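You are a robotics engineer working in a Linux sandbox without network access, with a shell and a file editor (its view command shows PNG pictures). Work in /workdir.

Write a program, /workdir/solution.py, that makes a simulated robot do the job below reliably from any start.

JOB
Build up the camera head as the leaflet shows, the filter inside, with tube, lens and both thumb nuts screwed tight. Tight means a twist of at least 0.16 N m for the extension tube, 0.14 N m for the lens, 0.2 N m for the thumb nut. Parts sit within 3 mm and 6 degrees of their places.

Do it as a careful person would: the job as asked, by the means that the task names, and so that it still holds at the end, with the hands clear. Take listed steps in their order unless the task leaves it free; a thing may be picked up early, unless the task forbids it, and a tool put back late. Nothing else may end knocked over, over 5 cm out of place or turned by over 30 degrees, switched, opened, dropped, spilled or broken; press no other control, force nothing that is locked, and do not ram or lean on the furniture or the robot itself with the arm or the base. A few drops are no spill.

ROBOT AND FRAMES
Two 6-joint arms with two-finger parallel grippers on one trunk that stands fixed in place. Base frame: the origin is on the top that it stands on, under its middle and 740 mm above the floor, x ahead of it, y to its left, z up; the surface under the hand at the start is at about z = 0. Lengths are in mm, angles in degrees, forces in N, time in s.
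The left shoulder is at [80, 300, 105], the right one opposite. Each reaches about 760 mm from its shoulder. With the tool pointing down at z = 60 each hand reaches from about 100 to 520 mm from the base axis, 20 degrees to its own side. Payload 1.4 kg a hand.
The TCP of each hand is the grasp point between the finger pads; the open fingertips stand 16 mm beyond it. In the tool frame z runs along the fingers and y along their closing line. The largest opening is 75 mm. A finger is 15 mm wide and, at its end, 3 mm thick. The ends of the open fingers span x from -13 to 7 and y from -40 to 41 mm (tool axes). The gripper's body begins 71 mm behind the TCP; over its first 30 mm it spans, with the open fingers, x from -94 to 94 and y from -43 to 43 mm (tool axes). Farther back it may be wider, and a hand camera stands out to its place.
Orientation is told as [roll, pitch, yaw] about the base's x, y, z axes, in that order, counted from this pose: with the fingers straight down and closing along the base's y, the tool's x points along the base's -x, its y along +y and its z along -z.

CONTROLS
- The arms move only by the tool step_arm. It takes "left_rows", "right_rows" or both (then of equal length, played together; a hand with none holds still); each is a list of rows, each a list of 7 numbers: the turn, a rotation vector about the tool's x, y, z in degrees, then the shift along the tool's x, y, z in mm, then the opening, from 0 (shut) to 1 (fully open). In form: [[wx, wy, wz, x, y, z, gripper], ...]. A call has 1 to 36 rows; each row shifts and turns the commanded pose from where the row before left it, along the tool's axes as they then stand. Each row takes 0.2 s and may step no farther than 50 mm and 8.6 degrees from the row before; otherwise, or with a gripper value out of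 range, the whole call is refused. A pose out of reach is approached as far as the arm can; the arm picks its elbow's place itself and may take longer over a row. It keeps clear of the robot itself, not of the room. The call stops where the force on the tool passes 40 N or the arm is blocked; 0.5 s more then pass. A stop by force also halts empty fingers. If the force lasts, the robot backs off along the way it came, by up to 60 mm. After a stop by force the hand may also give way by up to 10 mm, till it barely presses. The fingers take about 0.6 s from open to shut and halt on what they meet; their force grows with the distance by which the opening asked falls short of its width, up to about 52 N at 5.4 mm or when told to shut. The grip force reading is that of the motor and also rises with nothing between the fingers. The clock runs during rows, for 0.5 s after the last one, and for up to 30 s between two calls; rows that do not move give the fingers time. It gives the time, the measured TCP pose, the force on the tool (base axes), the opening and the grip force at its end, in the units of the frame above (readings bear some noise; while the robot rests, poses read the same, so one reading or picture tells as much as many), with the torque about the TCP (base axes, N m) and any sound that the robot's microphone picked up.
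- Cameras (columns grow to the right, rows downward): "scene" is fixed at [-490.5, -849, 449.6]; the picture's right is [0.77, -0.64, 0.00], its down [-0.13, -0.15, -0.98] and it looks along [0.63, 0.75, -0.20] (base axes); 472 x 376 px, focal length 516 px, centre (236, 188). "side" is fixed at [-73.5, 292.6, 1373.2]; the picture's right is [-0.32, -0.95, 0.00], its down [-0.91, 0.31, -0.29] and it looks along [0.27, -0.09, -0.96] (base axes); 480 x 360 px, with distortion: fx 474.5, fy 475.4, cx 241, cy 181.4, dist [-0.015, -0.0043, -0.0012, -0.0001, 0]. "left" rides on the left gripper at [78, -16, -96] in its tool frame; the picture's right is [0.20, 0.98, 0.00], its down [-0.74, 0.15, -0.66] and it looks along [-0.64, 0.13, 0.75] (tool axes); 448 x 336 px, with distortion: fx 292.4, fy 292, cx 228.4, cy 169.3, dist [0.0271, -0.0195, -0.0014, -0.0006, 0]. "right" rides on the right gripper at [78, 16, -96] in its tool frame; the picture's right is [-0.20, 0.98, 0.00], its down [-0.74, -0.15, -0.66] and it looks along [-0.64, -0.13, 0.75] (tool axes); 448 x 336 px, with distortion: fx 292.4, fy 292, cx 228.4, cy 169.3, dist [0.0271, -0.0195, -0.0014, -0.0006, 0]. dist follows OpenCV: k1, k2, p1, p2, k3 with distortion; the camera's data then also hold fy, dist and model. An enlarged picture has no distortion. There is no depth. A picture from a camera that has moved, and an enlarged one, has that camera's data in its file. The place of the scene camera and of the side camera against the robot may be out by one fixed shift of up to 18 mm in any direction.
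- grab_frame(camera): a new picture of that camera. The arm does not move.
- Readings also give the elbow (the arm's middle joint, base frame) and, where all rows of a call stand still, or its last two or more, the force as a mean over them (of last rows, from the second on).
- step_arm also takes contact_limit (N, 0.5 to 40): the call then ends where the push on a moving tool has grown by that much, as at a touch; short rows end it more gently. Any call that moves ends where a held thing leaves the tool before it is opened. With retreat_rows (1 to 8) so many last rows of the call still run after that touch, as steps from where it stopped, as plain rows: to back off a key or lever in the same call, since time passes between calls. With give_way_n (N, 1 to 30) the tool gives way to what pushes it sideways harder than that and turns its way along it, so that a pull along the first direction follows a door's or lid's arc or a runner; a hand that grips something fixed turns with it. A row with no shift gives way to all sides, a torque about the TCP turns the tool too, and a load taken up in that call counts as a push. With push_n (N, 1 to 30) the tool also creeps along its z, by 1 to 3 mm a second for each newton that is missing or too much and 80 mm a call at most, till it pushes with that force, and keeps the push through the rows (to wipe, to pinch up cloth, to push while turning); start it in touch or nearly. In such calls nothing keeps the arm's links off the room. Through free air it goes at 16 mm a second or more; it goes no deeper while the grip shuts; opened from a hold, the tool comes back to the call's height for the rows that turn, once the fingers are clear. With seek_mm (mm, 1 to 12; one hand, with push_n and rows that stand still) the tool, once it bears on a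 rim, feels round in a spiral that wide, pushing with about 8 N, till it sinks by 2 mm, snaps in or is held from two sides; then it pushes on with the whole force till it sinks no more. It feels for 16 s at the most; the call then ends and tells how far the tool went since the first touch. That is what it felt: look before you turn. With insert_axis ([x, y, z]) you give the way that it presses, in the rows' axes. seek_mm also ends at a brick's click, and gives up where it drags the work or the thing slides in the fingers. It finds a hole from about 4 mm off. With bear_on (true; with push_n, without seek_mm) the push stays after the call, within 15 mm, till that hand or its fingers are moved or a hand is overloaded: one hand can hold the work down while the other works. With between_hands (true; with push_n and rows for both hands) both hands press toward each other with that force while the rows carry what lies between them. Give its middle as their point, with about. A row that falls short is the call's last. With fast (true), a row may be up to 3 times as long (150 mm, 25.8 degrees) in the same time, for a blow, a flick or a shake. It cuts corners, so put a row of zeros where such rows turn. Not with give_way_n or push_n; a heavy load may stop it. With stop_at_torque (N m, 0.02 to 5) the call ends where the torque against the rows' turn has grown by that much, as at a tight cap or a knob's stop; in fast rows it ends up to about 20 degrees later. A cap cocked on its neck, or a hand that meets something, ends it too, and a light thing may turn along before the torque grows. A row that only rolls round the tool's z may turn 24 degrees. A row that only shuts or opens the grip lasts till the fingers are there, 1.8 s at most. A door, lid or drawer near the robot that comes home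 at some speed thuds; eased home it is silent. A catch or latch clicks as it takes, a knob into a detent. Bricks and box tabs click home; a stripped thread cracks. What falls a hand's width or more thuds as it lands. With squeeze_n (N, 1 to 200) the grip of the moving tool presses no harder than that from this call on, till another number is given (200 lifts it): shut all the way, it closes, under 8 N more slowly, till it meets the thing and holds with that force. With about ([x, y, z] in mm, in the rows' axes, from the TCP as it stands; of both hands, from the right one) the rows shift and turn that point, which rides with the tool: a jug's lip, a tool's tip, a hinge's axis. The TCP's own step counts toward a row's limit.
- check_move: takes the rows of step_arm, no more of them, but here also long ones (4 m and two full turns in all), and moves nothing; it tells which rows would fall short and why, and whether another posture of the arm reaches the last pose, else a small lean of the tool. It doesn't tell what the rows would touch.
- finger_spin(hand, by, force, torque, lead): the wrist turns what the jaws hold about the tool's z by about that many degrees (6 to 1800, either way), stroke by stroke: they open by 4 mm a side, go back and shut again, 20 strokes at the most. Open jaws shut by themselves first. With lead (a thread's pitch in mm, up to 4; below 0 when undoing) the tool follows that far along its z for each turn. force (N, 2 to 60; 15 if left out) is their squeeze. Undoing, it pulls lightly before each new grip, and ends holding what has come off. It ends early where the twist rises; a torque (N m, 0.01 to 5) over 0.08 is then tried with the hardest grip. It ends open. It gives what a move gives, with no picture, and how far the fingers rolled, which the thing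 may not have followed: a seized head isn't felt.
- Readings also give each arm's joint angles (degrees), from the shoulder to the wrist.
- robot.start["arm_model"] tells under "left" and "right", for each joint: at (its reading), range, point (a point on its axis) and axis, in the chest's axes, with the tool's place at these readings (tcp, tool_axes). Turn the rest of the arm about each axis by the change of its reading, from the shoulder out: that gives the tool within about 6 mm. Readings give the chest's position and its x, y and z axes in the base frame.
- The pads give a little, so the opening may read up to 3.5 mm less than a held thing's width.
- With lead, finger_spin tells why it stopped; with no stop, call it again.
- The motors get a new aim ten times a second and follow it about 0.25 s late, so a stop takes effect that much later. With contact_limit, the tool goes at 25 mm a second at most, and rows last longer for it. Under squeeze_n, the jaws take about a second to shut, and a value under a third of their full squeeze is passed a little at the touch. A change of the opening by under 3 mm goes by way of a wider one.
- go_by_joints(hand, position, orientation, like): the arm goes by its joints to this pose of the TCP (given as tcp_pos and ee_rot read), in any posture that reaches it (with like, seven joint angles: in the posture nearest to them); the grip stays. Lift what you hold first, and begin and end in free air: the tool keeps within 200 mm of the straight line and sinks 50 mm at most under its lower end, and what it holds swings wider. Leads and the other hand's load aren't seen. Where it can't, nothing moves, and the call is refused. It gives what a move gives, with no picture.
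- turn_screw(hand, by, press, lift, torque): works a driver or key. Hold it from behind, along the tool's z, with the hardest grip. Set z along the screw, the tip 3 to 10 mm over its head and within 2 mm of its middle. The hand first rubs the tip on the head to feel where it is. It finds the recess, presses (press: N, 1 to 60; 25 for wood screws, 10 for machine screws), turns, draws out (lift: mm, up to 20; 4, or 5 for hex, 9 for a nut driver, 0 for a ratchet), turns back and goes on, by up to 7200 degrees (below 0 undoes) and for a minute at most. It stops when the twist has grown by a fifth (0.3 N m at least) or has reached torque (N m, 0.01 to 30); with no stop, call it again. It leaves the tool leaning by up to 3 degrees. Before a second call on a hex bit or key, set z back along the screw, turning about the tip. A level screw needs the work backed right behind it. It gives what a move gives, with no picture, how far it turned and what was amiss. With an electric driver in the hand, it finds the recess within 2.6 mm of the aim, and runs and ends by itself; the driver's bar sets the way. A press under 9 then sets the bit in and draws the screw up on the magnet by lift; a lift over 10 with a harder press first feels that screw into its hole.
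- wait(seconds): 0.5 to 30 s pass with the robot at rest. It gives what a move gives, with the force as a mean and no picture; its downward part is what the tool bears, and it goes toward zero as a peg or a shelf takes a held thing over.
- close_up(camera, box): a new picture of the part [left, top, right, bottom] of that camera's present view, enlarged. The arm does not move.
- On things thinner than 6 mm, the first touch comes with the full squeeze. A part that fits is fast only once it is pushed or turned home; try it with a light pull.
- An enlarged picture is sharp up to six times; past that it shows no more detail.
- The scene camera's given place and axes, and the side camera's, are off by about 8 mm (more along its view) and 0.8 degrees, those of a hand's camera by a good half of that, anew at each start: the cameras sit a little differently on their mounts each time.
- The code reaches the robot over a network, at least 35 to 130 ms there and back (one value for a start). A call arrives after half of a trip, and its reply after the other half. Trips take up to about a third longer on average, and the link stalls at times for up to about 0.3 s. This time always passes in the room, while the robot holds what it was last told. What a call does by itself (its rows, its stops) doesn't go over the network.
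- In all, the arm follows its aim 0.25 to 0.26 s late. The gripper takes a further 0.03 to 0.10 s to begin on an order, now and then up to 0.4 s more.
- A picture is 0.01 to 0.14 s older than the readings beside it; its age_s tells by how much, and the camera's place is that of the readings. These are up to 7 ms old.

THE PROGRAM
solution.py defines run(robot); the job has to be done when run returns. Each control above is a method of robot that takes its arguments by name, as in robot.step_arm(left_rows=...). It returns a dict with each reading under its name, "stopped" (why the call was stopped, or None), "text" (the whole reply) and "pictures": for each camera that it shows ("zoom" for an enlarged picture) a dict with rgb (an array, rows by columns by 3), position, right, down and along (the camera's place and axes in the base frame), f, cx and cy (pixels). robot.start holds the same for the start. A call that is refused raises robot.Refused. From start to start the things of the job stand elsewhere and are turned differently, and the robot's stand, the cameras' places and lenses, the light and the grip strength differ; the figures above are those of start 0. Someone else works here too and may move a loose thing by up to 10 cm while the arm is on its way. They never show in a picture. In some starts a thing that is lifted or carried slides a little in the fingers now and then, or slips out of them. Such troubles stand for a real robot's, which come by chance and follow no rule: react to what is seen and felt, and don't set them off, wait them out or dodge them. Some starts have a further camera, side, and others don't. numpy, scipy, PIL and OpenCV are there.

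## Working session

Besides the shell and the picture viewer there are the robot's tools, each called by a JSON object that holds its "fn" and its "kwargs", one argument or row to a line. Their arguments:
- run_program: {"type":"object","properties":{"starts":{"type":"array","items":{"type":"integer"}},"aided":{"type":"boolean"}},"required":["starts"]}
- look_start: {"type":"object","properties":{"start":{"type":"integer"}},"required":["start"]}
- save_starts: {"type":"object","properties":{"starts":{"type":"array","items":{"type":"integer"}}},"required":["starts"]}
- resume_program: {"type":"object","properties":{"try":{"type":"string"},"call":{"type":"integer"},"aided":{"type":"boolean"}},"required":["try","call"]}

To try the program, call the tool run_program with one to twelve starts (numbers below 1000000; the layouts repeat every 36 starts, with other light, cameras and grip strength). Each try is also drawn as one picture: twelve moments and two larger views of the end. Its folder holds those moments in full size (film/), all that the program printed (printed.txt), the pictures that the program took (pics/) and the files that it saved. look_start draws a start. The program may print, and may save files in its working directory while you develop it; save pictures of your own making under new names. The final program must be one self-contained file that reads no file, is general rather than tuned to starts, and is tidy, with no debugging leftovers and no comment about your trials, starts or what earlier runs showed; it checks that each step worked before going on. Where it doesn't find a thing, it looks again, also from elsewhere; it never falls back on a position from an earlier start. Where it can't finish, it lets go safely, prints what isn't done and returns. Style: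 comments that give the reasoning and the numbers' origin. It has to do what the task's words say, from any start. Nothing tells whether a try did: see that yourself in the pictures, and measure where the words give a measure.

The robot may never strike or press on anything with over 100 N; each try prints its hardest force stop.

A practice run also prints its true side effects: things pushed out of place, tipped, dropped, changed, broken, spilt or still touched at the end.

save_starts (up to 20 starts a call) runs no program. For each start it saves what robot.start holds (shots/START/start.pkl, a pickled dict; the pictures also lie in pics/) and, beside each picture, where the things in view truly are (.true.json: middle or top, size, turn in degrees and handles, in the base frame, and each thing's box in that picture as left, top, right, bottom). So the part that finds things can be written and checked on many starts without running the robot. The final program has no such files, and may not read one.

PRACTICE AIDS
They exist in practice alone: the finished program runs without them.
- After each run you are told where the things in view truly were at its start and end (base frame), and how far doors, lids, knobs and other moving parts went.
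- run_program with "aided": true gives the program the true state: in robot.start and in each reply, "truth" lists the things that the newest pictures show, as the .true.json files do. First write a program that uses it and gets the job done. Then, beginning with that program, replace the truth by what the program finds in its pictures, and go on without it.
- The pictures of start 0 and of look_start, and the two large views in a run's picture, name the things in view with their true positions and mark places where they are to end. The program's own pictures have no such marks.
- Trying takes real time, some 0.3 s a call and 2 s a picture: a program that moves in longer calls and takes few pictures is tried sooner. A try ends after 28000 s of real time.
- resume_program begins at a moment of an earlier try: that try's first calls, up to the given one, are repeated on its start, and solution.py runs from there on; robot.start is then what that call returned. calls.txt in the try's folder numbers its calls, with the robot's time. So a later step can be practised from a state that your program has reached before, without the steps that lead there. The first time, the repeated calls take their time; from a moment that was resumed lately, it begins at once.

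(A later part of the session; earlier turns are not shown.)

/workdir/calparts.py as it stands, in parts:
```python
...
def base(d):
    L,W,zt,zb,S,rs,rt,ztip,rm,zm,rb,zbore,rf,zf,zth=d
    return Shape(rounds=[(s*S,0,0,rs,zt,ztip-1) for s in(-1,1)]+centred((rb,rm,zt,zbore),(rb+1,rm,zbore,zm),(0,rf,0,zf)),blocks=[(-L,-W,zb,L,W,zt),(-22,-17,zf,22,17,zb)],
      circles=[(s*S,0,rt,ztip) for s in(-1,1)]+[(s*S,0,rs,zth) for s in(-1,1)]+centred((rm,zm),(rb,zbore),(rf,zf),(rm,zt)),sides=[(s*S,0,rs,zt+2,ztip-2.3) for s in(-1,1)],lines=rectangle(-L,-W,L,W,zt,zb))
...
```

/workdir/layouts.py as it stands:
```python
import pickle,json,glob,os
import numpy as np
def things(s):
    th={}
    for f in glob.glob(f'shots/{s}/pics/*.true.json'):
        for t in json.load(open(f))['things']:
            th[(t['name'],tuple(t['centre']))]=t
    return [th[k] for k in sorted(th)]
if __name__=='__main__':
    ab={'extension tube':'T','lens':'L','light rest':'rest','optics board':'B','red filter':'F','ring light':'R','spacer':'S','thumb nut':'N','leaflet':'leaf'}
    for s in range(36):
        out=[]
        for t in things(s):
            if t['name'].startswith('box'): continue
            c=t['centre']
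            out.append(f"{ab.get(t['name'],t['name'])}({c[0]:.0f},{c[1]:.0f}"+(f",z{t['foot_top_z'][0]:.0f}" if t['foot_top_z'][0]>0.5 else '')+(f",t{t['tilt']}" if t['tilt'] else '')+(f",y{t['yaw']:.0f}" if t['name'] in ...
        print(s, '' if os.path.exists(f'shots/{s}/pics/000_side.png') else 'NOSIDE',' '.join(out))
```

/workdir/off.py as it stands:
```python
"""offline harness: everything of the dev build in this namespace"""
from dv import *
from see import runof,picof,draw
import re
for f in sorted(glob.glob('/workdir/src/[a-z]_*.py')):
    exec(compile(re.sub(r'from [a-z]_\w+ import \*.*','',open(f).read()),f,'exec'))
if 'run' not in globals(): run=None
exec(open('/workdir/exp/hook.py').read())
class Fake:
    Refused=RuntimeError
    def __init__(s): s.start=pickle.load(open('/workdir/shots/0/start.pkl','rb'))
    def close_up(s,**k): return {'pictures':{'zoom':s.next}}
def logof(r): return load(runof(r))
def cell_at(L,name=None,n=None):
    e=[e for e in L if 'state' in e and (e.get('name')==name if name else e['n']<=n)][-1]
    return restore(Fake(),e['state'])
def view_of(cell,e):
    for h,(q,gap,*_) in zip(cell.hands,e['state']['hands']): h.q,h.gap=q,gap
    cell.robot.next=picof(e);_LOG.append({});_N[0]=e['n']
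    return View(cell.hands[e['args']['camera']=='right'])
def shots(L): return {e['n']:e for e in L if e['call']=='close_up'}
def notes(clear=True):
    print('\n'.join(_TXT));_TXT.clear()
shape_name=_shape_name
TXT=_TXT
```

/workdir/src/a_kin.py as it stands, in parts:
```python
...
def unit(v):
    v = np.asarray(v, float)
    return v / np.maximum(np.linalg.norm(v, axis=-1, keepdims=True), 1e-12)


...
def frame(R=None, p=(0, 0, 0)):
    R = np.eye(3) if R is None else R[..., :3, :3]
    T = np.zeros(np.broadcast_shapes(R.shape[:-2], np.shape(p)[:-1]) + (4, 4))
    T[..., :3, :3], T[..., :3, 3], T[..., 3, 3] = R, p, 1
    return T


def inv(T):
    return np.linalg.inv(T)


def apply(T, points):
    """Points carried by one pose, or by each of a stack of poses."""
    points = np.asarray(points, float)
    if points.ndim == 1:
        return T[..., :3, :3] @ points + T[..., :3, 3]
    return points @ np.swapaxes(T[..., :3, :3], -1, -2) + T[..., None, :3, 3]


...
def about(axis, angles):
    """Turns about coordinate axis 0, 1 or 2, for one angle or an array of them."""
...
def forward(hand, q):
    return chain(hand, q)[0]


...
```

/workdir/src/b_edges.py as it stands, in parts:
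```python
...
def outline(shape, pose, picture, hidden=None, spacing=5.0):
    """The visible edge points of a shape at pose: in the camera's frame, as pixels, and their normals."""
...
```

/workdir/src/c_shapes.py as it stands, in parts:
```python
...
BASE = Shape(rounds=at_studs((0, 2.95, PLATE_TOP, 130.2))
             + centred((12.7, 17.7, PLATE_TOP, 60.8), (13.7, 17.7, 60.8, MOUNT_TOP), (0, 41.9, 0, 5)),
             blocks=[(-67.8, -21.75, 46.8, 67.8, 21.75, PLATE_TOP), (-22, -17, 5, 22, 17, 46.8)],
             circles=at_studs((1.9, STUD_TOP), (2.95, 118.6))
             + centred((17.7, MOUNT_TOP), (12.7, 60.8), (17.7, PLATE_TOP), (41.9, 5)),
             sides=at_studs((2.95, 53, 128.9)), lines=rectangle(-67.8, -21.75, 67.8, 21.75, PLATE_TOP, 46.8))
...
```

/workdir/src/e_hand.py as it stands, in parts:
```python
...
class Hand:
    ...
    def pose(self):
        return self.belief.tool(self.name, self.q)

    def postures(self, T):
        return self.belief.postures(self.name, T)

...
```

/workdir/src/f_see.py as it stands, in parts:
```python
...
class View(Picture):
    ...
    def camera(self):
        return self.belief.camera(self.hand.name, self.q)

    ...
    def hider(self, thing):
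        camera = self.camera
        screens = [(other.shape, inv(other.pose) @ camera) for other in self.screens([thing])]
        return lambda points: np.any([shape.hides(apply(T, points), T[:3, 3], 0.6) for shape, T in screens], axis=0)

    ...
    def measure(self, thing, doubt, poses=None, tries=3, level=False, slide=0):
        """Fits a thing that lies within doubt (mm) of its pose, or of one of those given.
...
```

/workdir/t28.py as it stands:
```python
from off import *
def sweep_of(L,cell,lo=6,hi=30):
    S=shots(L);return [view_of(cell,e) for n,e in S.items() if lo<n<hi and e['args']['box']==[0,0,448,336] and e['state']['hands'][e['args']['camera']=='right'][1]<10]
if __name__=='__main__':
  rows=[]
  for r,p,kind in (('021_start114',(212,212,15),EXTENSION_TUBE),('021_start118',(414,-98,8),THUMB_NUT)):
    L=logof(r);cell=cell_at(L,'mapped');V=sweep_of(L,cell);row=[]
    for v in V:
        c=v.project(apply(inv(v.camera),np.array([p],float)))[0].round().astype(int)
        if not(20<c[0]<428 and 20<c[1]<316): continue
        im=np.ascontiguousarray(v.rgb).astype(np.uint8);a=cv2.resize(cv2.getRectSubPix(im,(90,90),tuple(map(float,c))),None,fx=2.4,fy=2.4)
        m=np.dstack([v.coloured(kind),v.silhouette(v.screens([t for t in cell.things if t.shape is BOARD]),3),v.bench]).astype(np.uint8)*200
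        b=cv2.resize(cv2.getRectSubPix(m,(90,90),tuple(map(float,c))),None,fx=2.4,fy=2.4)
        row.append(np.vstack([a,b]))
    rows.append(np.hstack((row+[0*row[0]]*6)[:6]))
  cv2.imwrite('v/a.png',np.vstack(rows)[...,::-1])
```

```bash
cd /workdir; cat > t41.py <<'E'
from t28 import *
for r in ('021_start113','023_start136','022_start126','023_start134'):
    L=logof(r);cell=cell_at(L,'mapped');end=cell_at(L,n=9999);print(r,[cell.belief[h.name,'zero'].round(1) for h in cell.hands],[end.belief[h.name,'zero'].round(1) for h in cell.hands]);print('  mount',[cell.belief[h.name,'mount'].round(1) for h in cell.hands])
    S=shots(L)
    for v in sweep_of(L,cell):
        f=v.measure(cell.base,45,[cell.base.pose@frame(about(2,a)) for a in (-6,-3,0,3,6)],tries=6)
        if f.count>40 and f.score>.65:
            tool=cell.base.pose@inv(f.pose)@inv(cell.belief.pose((v.hand.name,'mount')))
            p=S[v.n]['reply']['pictures']['zoom'];C=frame(np.array([p['right'],p['down'],p['along']]).T,p['position'])
            print(' ',v.n,v.hand.name,v.q.round(1),f'{f.score:.2f}/{f.count}','dq',(v.hand.postures(tool)-v.q).round(1),'dpos',((v.camera@f.pose)[:3,3]-cell.base.pose[:3,3]).round(),'cam',(inv(forward(v.hand.name,v.q))@C)[:3,3].round(1))
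E
python3 t41.py
```

```text
021_start113 [array([-2.6,  0.1,  0.7,  1.5,  2.4, -1.2]), array([ 3.6,  0.1, -0.5, -6.6, -0.2,  1.9])] [array([-2.6,  0.1,  0.6,  1.6,  2.4, -1.3]), array([ 3.5,  0.1, -0.5, -6.6, -0.3,  1.9])]
  mount [array([ 0.2, -0.1, -0.2,  3.8,  0. , -2.9]), array([-0.2,  0.1, -0.4,  0.4, -1.7,  2.6])]
  14 left [ 34.4 -35.1  86.1  84.   83.9  94.3] 0.81/108 dq [-0.7 -0.4  0.6 -0.6 -0.6 -0.8] dpos [-2.  2. -1.] cam [ 79.1 -16.6 -96. ]
  16 left [ 69.3 -34.7  85.5  83.7  84.9  94.7] 0.76/54 dq [-7.5 -2.1  1.   0.7 -6.1 -6.4] dpos [-2.  1. -2.] cam [ 78.5 -17.2 -96.1]
  24 right [ 35.4 -35.5  85.5  85.1  84.5  94.6] 0.72/51 dq [ -6.4  19.2 -31.1  16.7  -1.6   2.6] dpos [-15.  24. -32.] cam [ 78.2  15.7 -96.4]
023_start136 [array([-1.4,  0.1,  0. , -2.3,  1.2,  0.5]), array([ 1.5,  0.3, -0.4, -5.7, -1.3,  0.5])] [array([-1.2,  0. ,  0.3, -2.4,  1.3,  0.9]), array([ 1.5,  0.3, -0.3, -5.7, -1.3,  0.4])]
  mount [array([-0.1,  0. , -0.2,  3.8, -0.2,  5.4]), array([ 0.1, -0.6, -0.1,  1.2,  1.9,  0.5])]
  12 left [ -0.4 -34.9  86.3  84.1  84.6  94.7] 0.72/145 dq [-1.5  0.   0.1 -0.4 -1.3 -0.9] dpos [-4. -0. -2.] cam [ 79.1 -17.  -96. ]
  14 left [ 35.1 -35.2  85.8  84.2  85.3  95.1] 0.72/114 dq [-26.7  13.  -17.7  13.3 -23.2 -17.5] dpos [  8.   9. -11.] cam [ 78.2 -17.  -96.3]
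  16 left [ 69.3 -35.1  86.5  83.9  84.   94.1] 0.78/46 dq [-20.5  12.6   4.5  -7.6 -10.6  -9.7] dpos [-41. -14.  51.] cam [ 77.9 -16.8 -96.6]
  26 right [ 70.2 -35.3  86.4  84.2  85.2  95.3] 0.73/114 dq [ 1.6  0.4 -1.7 -0.2  0.2  3.2] dpos [ 15. -12. -11.] cam [ 78.1  15.7 -96. ]
022_start126 [array([ 1.7,  0.6, -0.1, -3.2,  0.7,  1.1]), array([-1.1, -0.3,  0.1,  0.8,  1.6,  1.4])] [array([ 1.7,  0.4, -0. , -3.2,  0.8,  1.2]), array([-1. , -0.4,  0. ,  0.8,  1.6,  1.4])]
  mount [array([-0.1, -0.1,  0.1, -1.3,  3.5,  0.7]), array([ 0.1,  0.2, -0.2,  4.8,  3.7, -3.3])]
  14 left [ 34.5 -35.2  85.9  84.   84.6  94.6] 0.82/48 dq [ 3.1 -1.3 -1.3  1.   2.4  2.9] dpos [  3.   4. -16.] cam [ 78.7 -17.  -96.3]
  16 left [ 69.7 -35.3  86.6  84.   84.9  94.6] 0.76/42 dq [  4.2 -10.6   6.4  -0.7   1.7   0.5] dpos [ 14.   6. -19.] cam [ 77.7 -16.9 -96.5]
  24 right [ 34.1 -34.9  85.9  84.   84.2  94.3] 0.88/111 dq [-0.4  0.5 -0.6  0.1 -0.1  0.1] dpos [-2.  1. -2.] cam [ 78.1  15.5 -96. ]
023_start134 [array([ 2.3, -0.3, -0.1, -2.5, -0.1, -2. ]), array([-3.1, -0.2,  0.9,  2.6, -2.5, -5.3])] [array([ 2.2, -0.4, -0.1, -2.5, -0.1, -2.2]), array([-3.3, -0.3,  0.7,  2.9, -2.6, -5.4])]
  mount [array([-0. ,  0.2, -0.3,  4.7, -2.4, -5.2]), array([-0.3,  0.1,  0.1,  2.4, -1.9, -3. ])]
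  16 left [ 69.8 -34.8  86.2  84.4  84.4  94.3] 0.68/110 dq [-0.6 -0.5  0.7 -1.4 -0.6  0.4] dpos [-1.  9. -6.] cam [ 79.5 -15.8 -97. ]
  24 right [ 34.5 -34.8  85.7  83.6  84.7  94.9] 0.79/144 dq [ 0.2 -0.3  0.   0.   0.4  0.5] dpos [-1.  1. -1.] cam [ 78.7  15.3 -96.4]
  26 right [ 70.6 -35.   86.1  83.9  86.1  95.9] 0.77/75 dq [53.7 -7.  13.1  2.2 41.7 37.9] dpos [-10.  -2.   0.] cam [ 78.5  15.6 -96. ]
```

```bash
cd /workdir; cat > t41.py <<'E'
from t28 import *
for d in sorted(glob.glob('runs/02[1-3]_*'))[int(sys.argv[1])::2]:
    L=logof(d[5:]);S=shots(L);cell=cell_at(L,'mapped');o={'left':[],'right':[]}
    for v in sweep_of(L,cell,6,9999):
        if abs(v.q[5]-95)>5: continue
        if len(outline(BASE,inv(v.camera)@cell.base.pose,v,v.hider(cell.base))[0])<70: continue
        f=v.measure(cell.base,45,[cell.base.pose@frame(about(2,a)) for a in (-6,-3,0,3,6)],tries=6)
        if f.count>70 and f.score>.66:
            def dirn(dq): return unit(apply(inv(cell.belief.camera(v.hand.name,v.q+dq))@cell.base.pose,BASE.middle))
            J=np.array([dirn(np.eye(6)[j])-dirn(0) for j in (3,5)]).T
            o[v.hand.name].append(f"{v.n}@{v.q[0]:.0f}:{np.linalg.lstsq(J,unit(apply(f.pose,BASE.middle))-dirn(0),rcond=None)[0].round(1)}")
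    print(d[-3:],*[f"{h.name[0]}z{cell.belief[h.name,'zero'][[3,5]].round(0)} "+' '.join(o[h.name]) for h in cell.hands if o[h.name]],flush=True)
E
export OMP_NUM_THREADS=1; (python3 t41.py 0 > v/d1.txt 2>&1 & python3 t41.py 1 > v/d2.txt 2>&1; wait); cat v/d1.txt v/d2.txt | sed -E 's/ +/ /g; s/\[ /[/g; s/ \]/]/g' | cut -c1-200
```

```text
108 lz[0. -3.] 14@35:[-0.2 -1.3] rz[-4. 1.] 26@70:[-2.6 5.6]
110 lz[2. -1.] 16@70:[3. -9.2] 180@70:[2.4 -7.9] rz[-2. -1.] 24@35:[-0.5 -0.1] 188@36:[-0.5 0.]
112 lz[4. -8.] 16@71:[1.5 -6.3] rz[2. 6.] 24@36:[-0.2 -0.2]
114 lz[1. -4.] 16@70:[0.6 -2.5] 96@70:[0.6 -2.3] 156@70:[0.7 -2.8] 241@69:[1. -3.8] 301@70:[0.9 -3.6] 361@70:[0.3 -1.7] 421@70:[0.2 -1.2] 481@69:[0.9 -3.7] 541@70:[0.4 -1.9] 601@70:[0.5 -2.3] 661@70:[
116 lz[2. 1.] 14@37:[0.2 -1.5] rz[-0. -3.] 26@69:[-1.8 5.4]
118 lz[1. 1.] 16@70:[-1.1 2.] 111@70:[1.6 -5.3] rz[1. 1.] 24@35:[-0.3 0.] 119@36:[-0.2 -0.9]
120 lz[1. 1.] 14@34:[-0.4 -0.5] 369@35:[-0.4 -1.9]
122 lz[0. -2.] 16@70:[2. -6.9] rz[2. -0.] 24@35:[-0.2 -1.7]
124 lz[1. -4.] 14@35:[-0.2 -0.9] 16@70:[0.1 -0.7] rz[0. 1.] 26@70:[-16.8 68.5]
126 rz[1. 1.] 24@34:[-0.2 -2.6]
128 lz[-1. 2.] 14@35:[-0.3 -0.2] rz[-0. -2.] 26@69:[-1.5 8.2]
130 lz[0. -0.] 16@70:[0.3 -2.5] rz[1. -3.] 24@36:[-0.3 -1.1]
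132 lz[-2. 2.] 12@-0:[-0.3 -0.6] 14@35:[-0.2 -0.4] rz[-4. 1.] 26@70:[0. -2.3]
134 lz[-3. -2.] 16@70:[-1.5 2.5] rz[3. -5.] 24@35:[0. -1.2]
136 lz[-2. 1.] 12@-0:[-0.4 -0.2] 14@35:[-0.5 -0.3] rz[-6. 0.] 26@70:[3.5 -16.8]
138 lz[-1. 3.] 14@34:[-0.6 0.3] rz[4. -0.] 26@71:[0.2 -1.3]
140 lz[-0. 1.] 14@35:[-0.1 -0.5] 155@35:[-0.1 0.7] 198@35:[-0.1 0.] 287@35:[-0.1 -0.2] 340@35:[-0.1 0.4] 393@35:[-0.1 0.5] rz[-3. -2.] 24@35:[-0.8 1.4] 26@70:[-2. 2.9] 165@35:[-0.7 2.4] 167@71:[-1.9 2
142 rz[0. 2.] 24@36:[-0.3 1.1]
109 lz[-2. 0.] 16@70:[0.1 -2.5] rz[4. 2.] 24@35:[-0.1 -0.4]
111 lz[2. -2.] 14@35:[-0.3 0.2] rz[1. 3.] 26@69:[0.1 -1.2]
113 lz[2. -1.] 14@34:[-0.2 0.6] 132@34:[-0.3 0.1]
115 lz[1. 2.] 16@69:[6.9 -21.5] 116@70:[0.9 -4.1] rz[-1. -2.] 24@35:[-0.5 -0.4] 124@35:[-0.4 -0.2]
117 lz[0. -1.] 16@70:[2.9 -9.] 118@70:[2. -6.2] rz[-4. 3.] 24@34:[-0.7 -2.2] 126@35:[-0.2 -11.7]
119 lz[-1. -3.] 12@-0:[-0.3 -0.6] 14@35:[-0.1 -0.3] 254@0:[-0.3 -0.2] rz[-1. -0.] 26@71:[-0.5 -0.8]
121 rz[-1. -1.] 24@35:[-0.4 0.2] 26@70:[-0.3 -0.8]
123 lz[-1. -3.] 14@35:[-0.3 -0.7] 16@70:[-0.2 -0.6] rz[-3. -3.] 26@70:[-1.9 4.3]
125 lz[2. -1.] 12@1:[-0.2 0.4] 14@36:[-0.2 -0.2] 134@-0:[-0.2 0.5] 136@35:[-0.1 -0.3] rz[-1. 1.] 26@71:[-0.4 -0.4] 148@71:[-0.5 0.4]
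127 lz[0. 1.] 14@35:[-0.3 -0.1] 16@70:[-0.2 -0.6] 234@35:[-0.3 0.2] 236@70:[-0.3 -0.4] rz[1. 1.] 26@70:[-0.2 -1.8]
129 lz[1. 3.] 16@70:[-0.7 1.4] rz[-2. -2.] 24@35:[-0.4 0.]
131 lz[0. -2.] 14@36:[-0.3 -0.6] rz[3. 1.] 26@69:[0.2 -1.]
133 lz[3. -2.] 16@69:[-0.8 1.6] 141@70:[-1. 2.5] rz[-0. -2.] 24@35:[-0.3 -0.2] 149@34:[-0.3 0.1]
135 rz[-0. -5.] 24@35:[-0.3 -0.2]
137 lz[1. 1.] 16@70:[1.5 -5.6] rz[-3. -2.] 24@36:[-0.7 1.3]
139 lz[4. 5.] 14@37:[-0.1 0.1] rz[-3. 2.] 26@70:[-2.4 5.2]
141 lz[3. -2.] 16@71:[0.1 -0.9] rz[1. -1.] 24@35:[-0.1 -0.3]
143 lz[2. -3.] 12@0:[-0.2 -1.1] 14@34:[0. -0.6] rz[-1. 2.] 26@70:[-0.3 -0.6]
```

```bash
cd /workdir; ls; wc -l src/*; cat build.py; cat dry.py
```

```text
aq.py
ba.py
ba2.py
ba2a.py
ba3.py
bak_src_1
bak_src_2
bak_src_3
bases.pkl
build.py
cal1.pkl
cal_base.py
cal_fing.py
caldim.py
calls.py
calparts.py
dims.py
drift.py
dry.py
dv.py
ed.py
exp
found.pkl
ins.py
ins2.py
layouts.py
mont.py
nt
obs.pkl
obs012.pkl
off.py
pics
runs
see.py
shots
solution.py
src
start0
t1.py
t10.py
t11.py
t12.py
t13.py
t14.py
t15.py
t16.py
t17.py
t2.py
t20.py
t21.py
t22.py
t23.py
t24.py
t25.py
t26.py
t27.py
t28.py
t29.py
t3.py
t30.py
t31.py
t32.py
t33.py
t34.py
t35.py
t36.py
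t37.py
t38.py
t39.py
t4.py
t40.py
t41.py
t42.py
t5.py
t6.py
t7.py
t8.py
t9.py
top.txt
tt.py
v
  128 src/a_kin.py
  231 src/b_edges.py
   94 src/c_shapes.py
  109 src/d_belief.py
  264 src/e_hand.py
  441 src/f_see.py
  201 src/g_plan.py
  301 src/h_work.py
  157 src/i_job.py
 1926 total
"""build.py [exp/file.py]  -> solution.py ; without an argument builds the final program"""
import sys,glob,re
dev=sys.argv[1:]
imports=[];body=[]
for f in sorted(glob.glob('/workdir/src/[a-z]_*.py')):
    part=[]
    for line in open(f):
        if re.match(r'from [a-z]_\w+ import \*',line): continue
        if line.rstrip().endswith('#DEV') and not dev: continue
        if re.match(r'(from \S+ )?import ',line): imports.append(line); continue
        part.append(line)
    body.append(''.join(part).strip('\n')+'\n')
froms={};plain=set()
for l in imports:
    m=re.match(r'from (\S+) import (.*)',l)
    if m: froms.setdefault(m[1],set()).update(x.strip() for x in m[2].split(','))
    else: plain.add(l)
F=lambda ms:''.join(f"from {m} import {', '.join(sorted(froms[m]))}\n" for m in sorted(ms))
head=F(m for m in froms if not m.startswith('scipy'))+'\n'+''.join(sorted(plain))+F(m for m in froms if m.startswith('scipy'))
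try: doc=open('/workdir/src/header.txt').read()
except FileNotFoundError: doc=''
text=doc+head+'\n'+'\n\n'.join(body)
if dev: text+=''.join('\n\n'+open(f).read() for f in dev+['/workdir/exp/hook.py'])
open('/workdir/solution.py','w').write(text)
compile(text,'solution.py','exec');print(len(text.splitlines()),'lines')
"""dry.py seed layouts... : plans the whole job from the true layout, with random joint offsets (-m: parts moved at random)"""
from off import *
from layouts import things as truth
import time
BASES=pickle.load(open('bases.pkl','rb'))
KINDS={'extension tube':EXTENSION_TUBE,'lens':CAMERA_LENS,'red filter':RED_FILTER,'ring light':RING_LIGHT,'spacer':ORANGE_SPACER,'thumb nut':THUMB_NUT}
def make(s,rng,move=False):
    cell=Cell(Fake());cell.unmapped.clear();b=cell.belief
    for h in cell.hands:
        h.q=PERCH;h.gap=75;b.x[b.slots[h.name,'zero']]=rng.normal(size=6)*[1.2,.4,.5,2.5,1.8,2]
    x,y,a=BASES[s];x=round((x-20)/50)*50+20;y=round(y/50)*50;b.restart('base',frame(about(2,a),(x,y,0)),[1]*6);cell.base=Thing(BASE,b.pose('base'));cell.things.append(cell.base)
    for t in truth(s):
        c=np.array(t['centre']);sh={'leaflet':LEAFLET,'light rest':REST,'optics board':BOARD,'box of nitrile gloves':CARTON}.get(t['name'])
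        if sh: cell.things.append(Thing(sh,frame(about(2,t['yaw']),c*(1,1,0))))
        elif t['name'] in KINDS:
            k=KINDS[t['name']];R=about(2,t['yaw'])@about(1,t['tilt']);cell.things.append(Thing(k.shape,frame(R,c-R@k.shape.middle),k))
    F=pickle.load(open('found.pkl','rb')).get(s)
    if F and s!=6:
        b.restart('base',F[0][1],[1]*6);cell.refresh()
        K={k.name:k for k in KINDS.values()};cell.things[4:]=[Thing(globals()[n],p,K.get(k)) for n,p,k in F[1:]]
        if sum(t.kind is THUMB_NUT for t in cell.things)<2: cell.things.append(Thing(NUT,frame(p=(419,-100,0)),THUMB_NUT))
    for t in cell.things:
        while move and t.kind:
            P=resting(t.kind,about(2,rng.uniform(0,360)),t.middle+about(2,rng.uniform(0,360))[:,0]*rng.uniform(30,100));pts=apply(P,t.shape.skin)
            if min(o.distance(pts).min() for o in cell.things if o is not t)>5 and min(np.linalg.norm((P[:3,3]-f)[:2]) for f in FOOT.values())<590: t.pose=P;break
    return cell
def dry_bring(job,part,seat,out):
    cell=job.cell
    for _ in range(6):
        if is_seated(part,seat,cell): return
        p=plan_next(cell,part,seat);lean=np.degrees(np.arctan2(p.grip[2,0],-p.grip[2,2]))
        out.append(f"{part.kind.name.split()[-1][:3]}{p.hand.name[0].upper()}{-lean:.0f}:{p.worth:.1f}"+('' if p.seat in STEPS else '>')+(f'~{np.linalg.norm(p.aside):.0f}' if p.aside.any() else ''))
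        part.pose=p.end@inv(p.grip)
    raise Trouble('loop')
if __name__=='__main__':
  a=[x for x in sys.argv[1:] if x[0]!='-']
  for s in map(int,a[1:]):
    cell=make(s,np.random.default_rng([s,int(a[0])]),'-m' in sys.argv);job=Job.__new__(Job);job.cell=cell;out=[];t=time.time()
    job.bring=lambda part,seat:dry_bring(job,part,seat,out)
    for seat in STEPS:
        part=job.choose(seat)
        for k in range(4):
            try:
                if k: job.make_room(part)
                job.bring(part,seat)
                if seat.twist:
                    w=max((plan_strokes(h,part,seat) for h in cell.hands),key=lambda o:o[0])
                    if not w[0]: raise HemmedIn('strokes')
                    if w[0]<60 or abs(w[1])>25: out.append(f'[{w[1]},{np.ptp(w[2]):.0f}]')
                break
            except Trouble as e: out.append(f'!!{e} {part.middle.round()}')
        part.on_base=seat.pose;cell.refresh()
    if '-q' not in sys.argv or any('!' in o for o in out): print(s,f'{time.time()-t:.0f}s',' '.join(out),flush=True)
```

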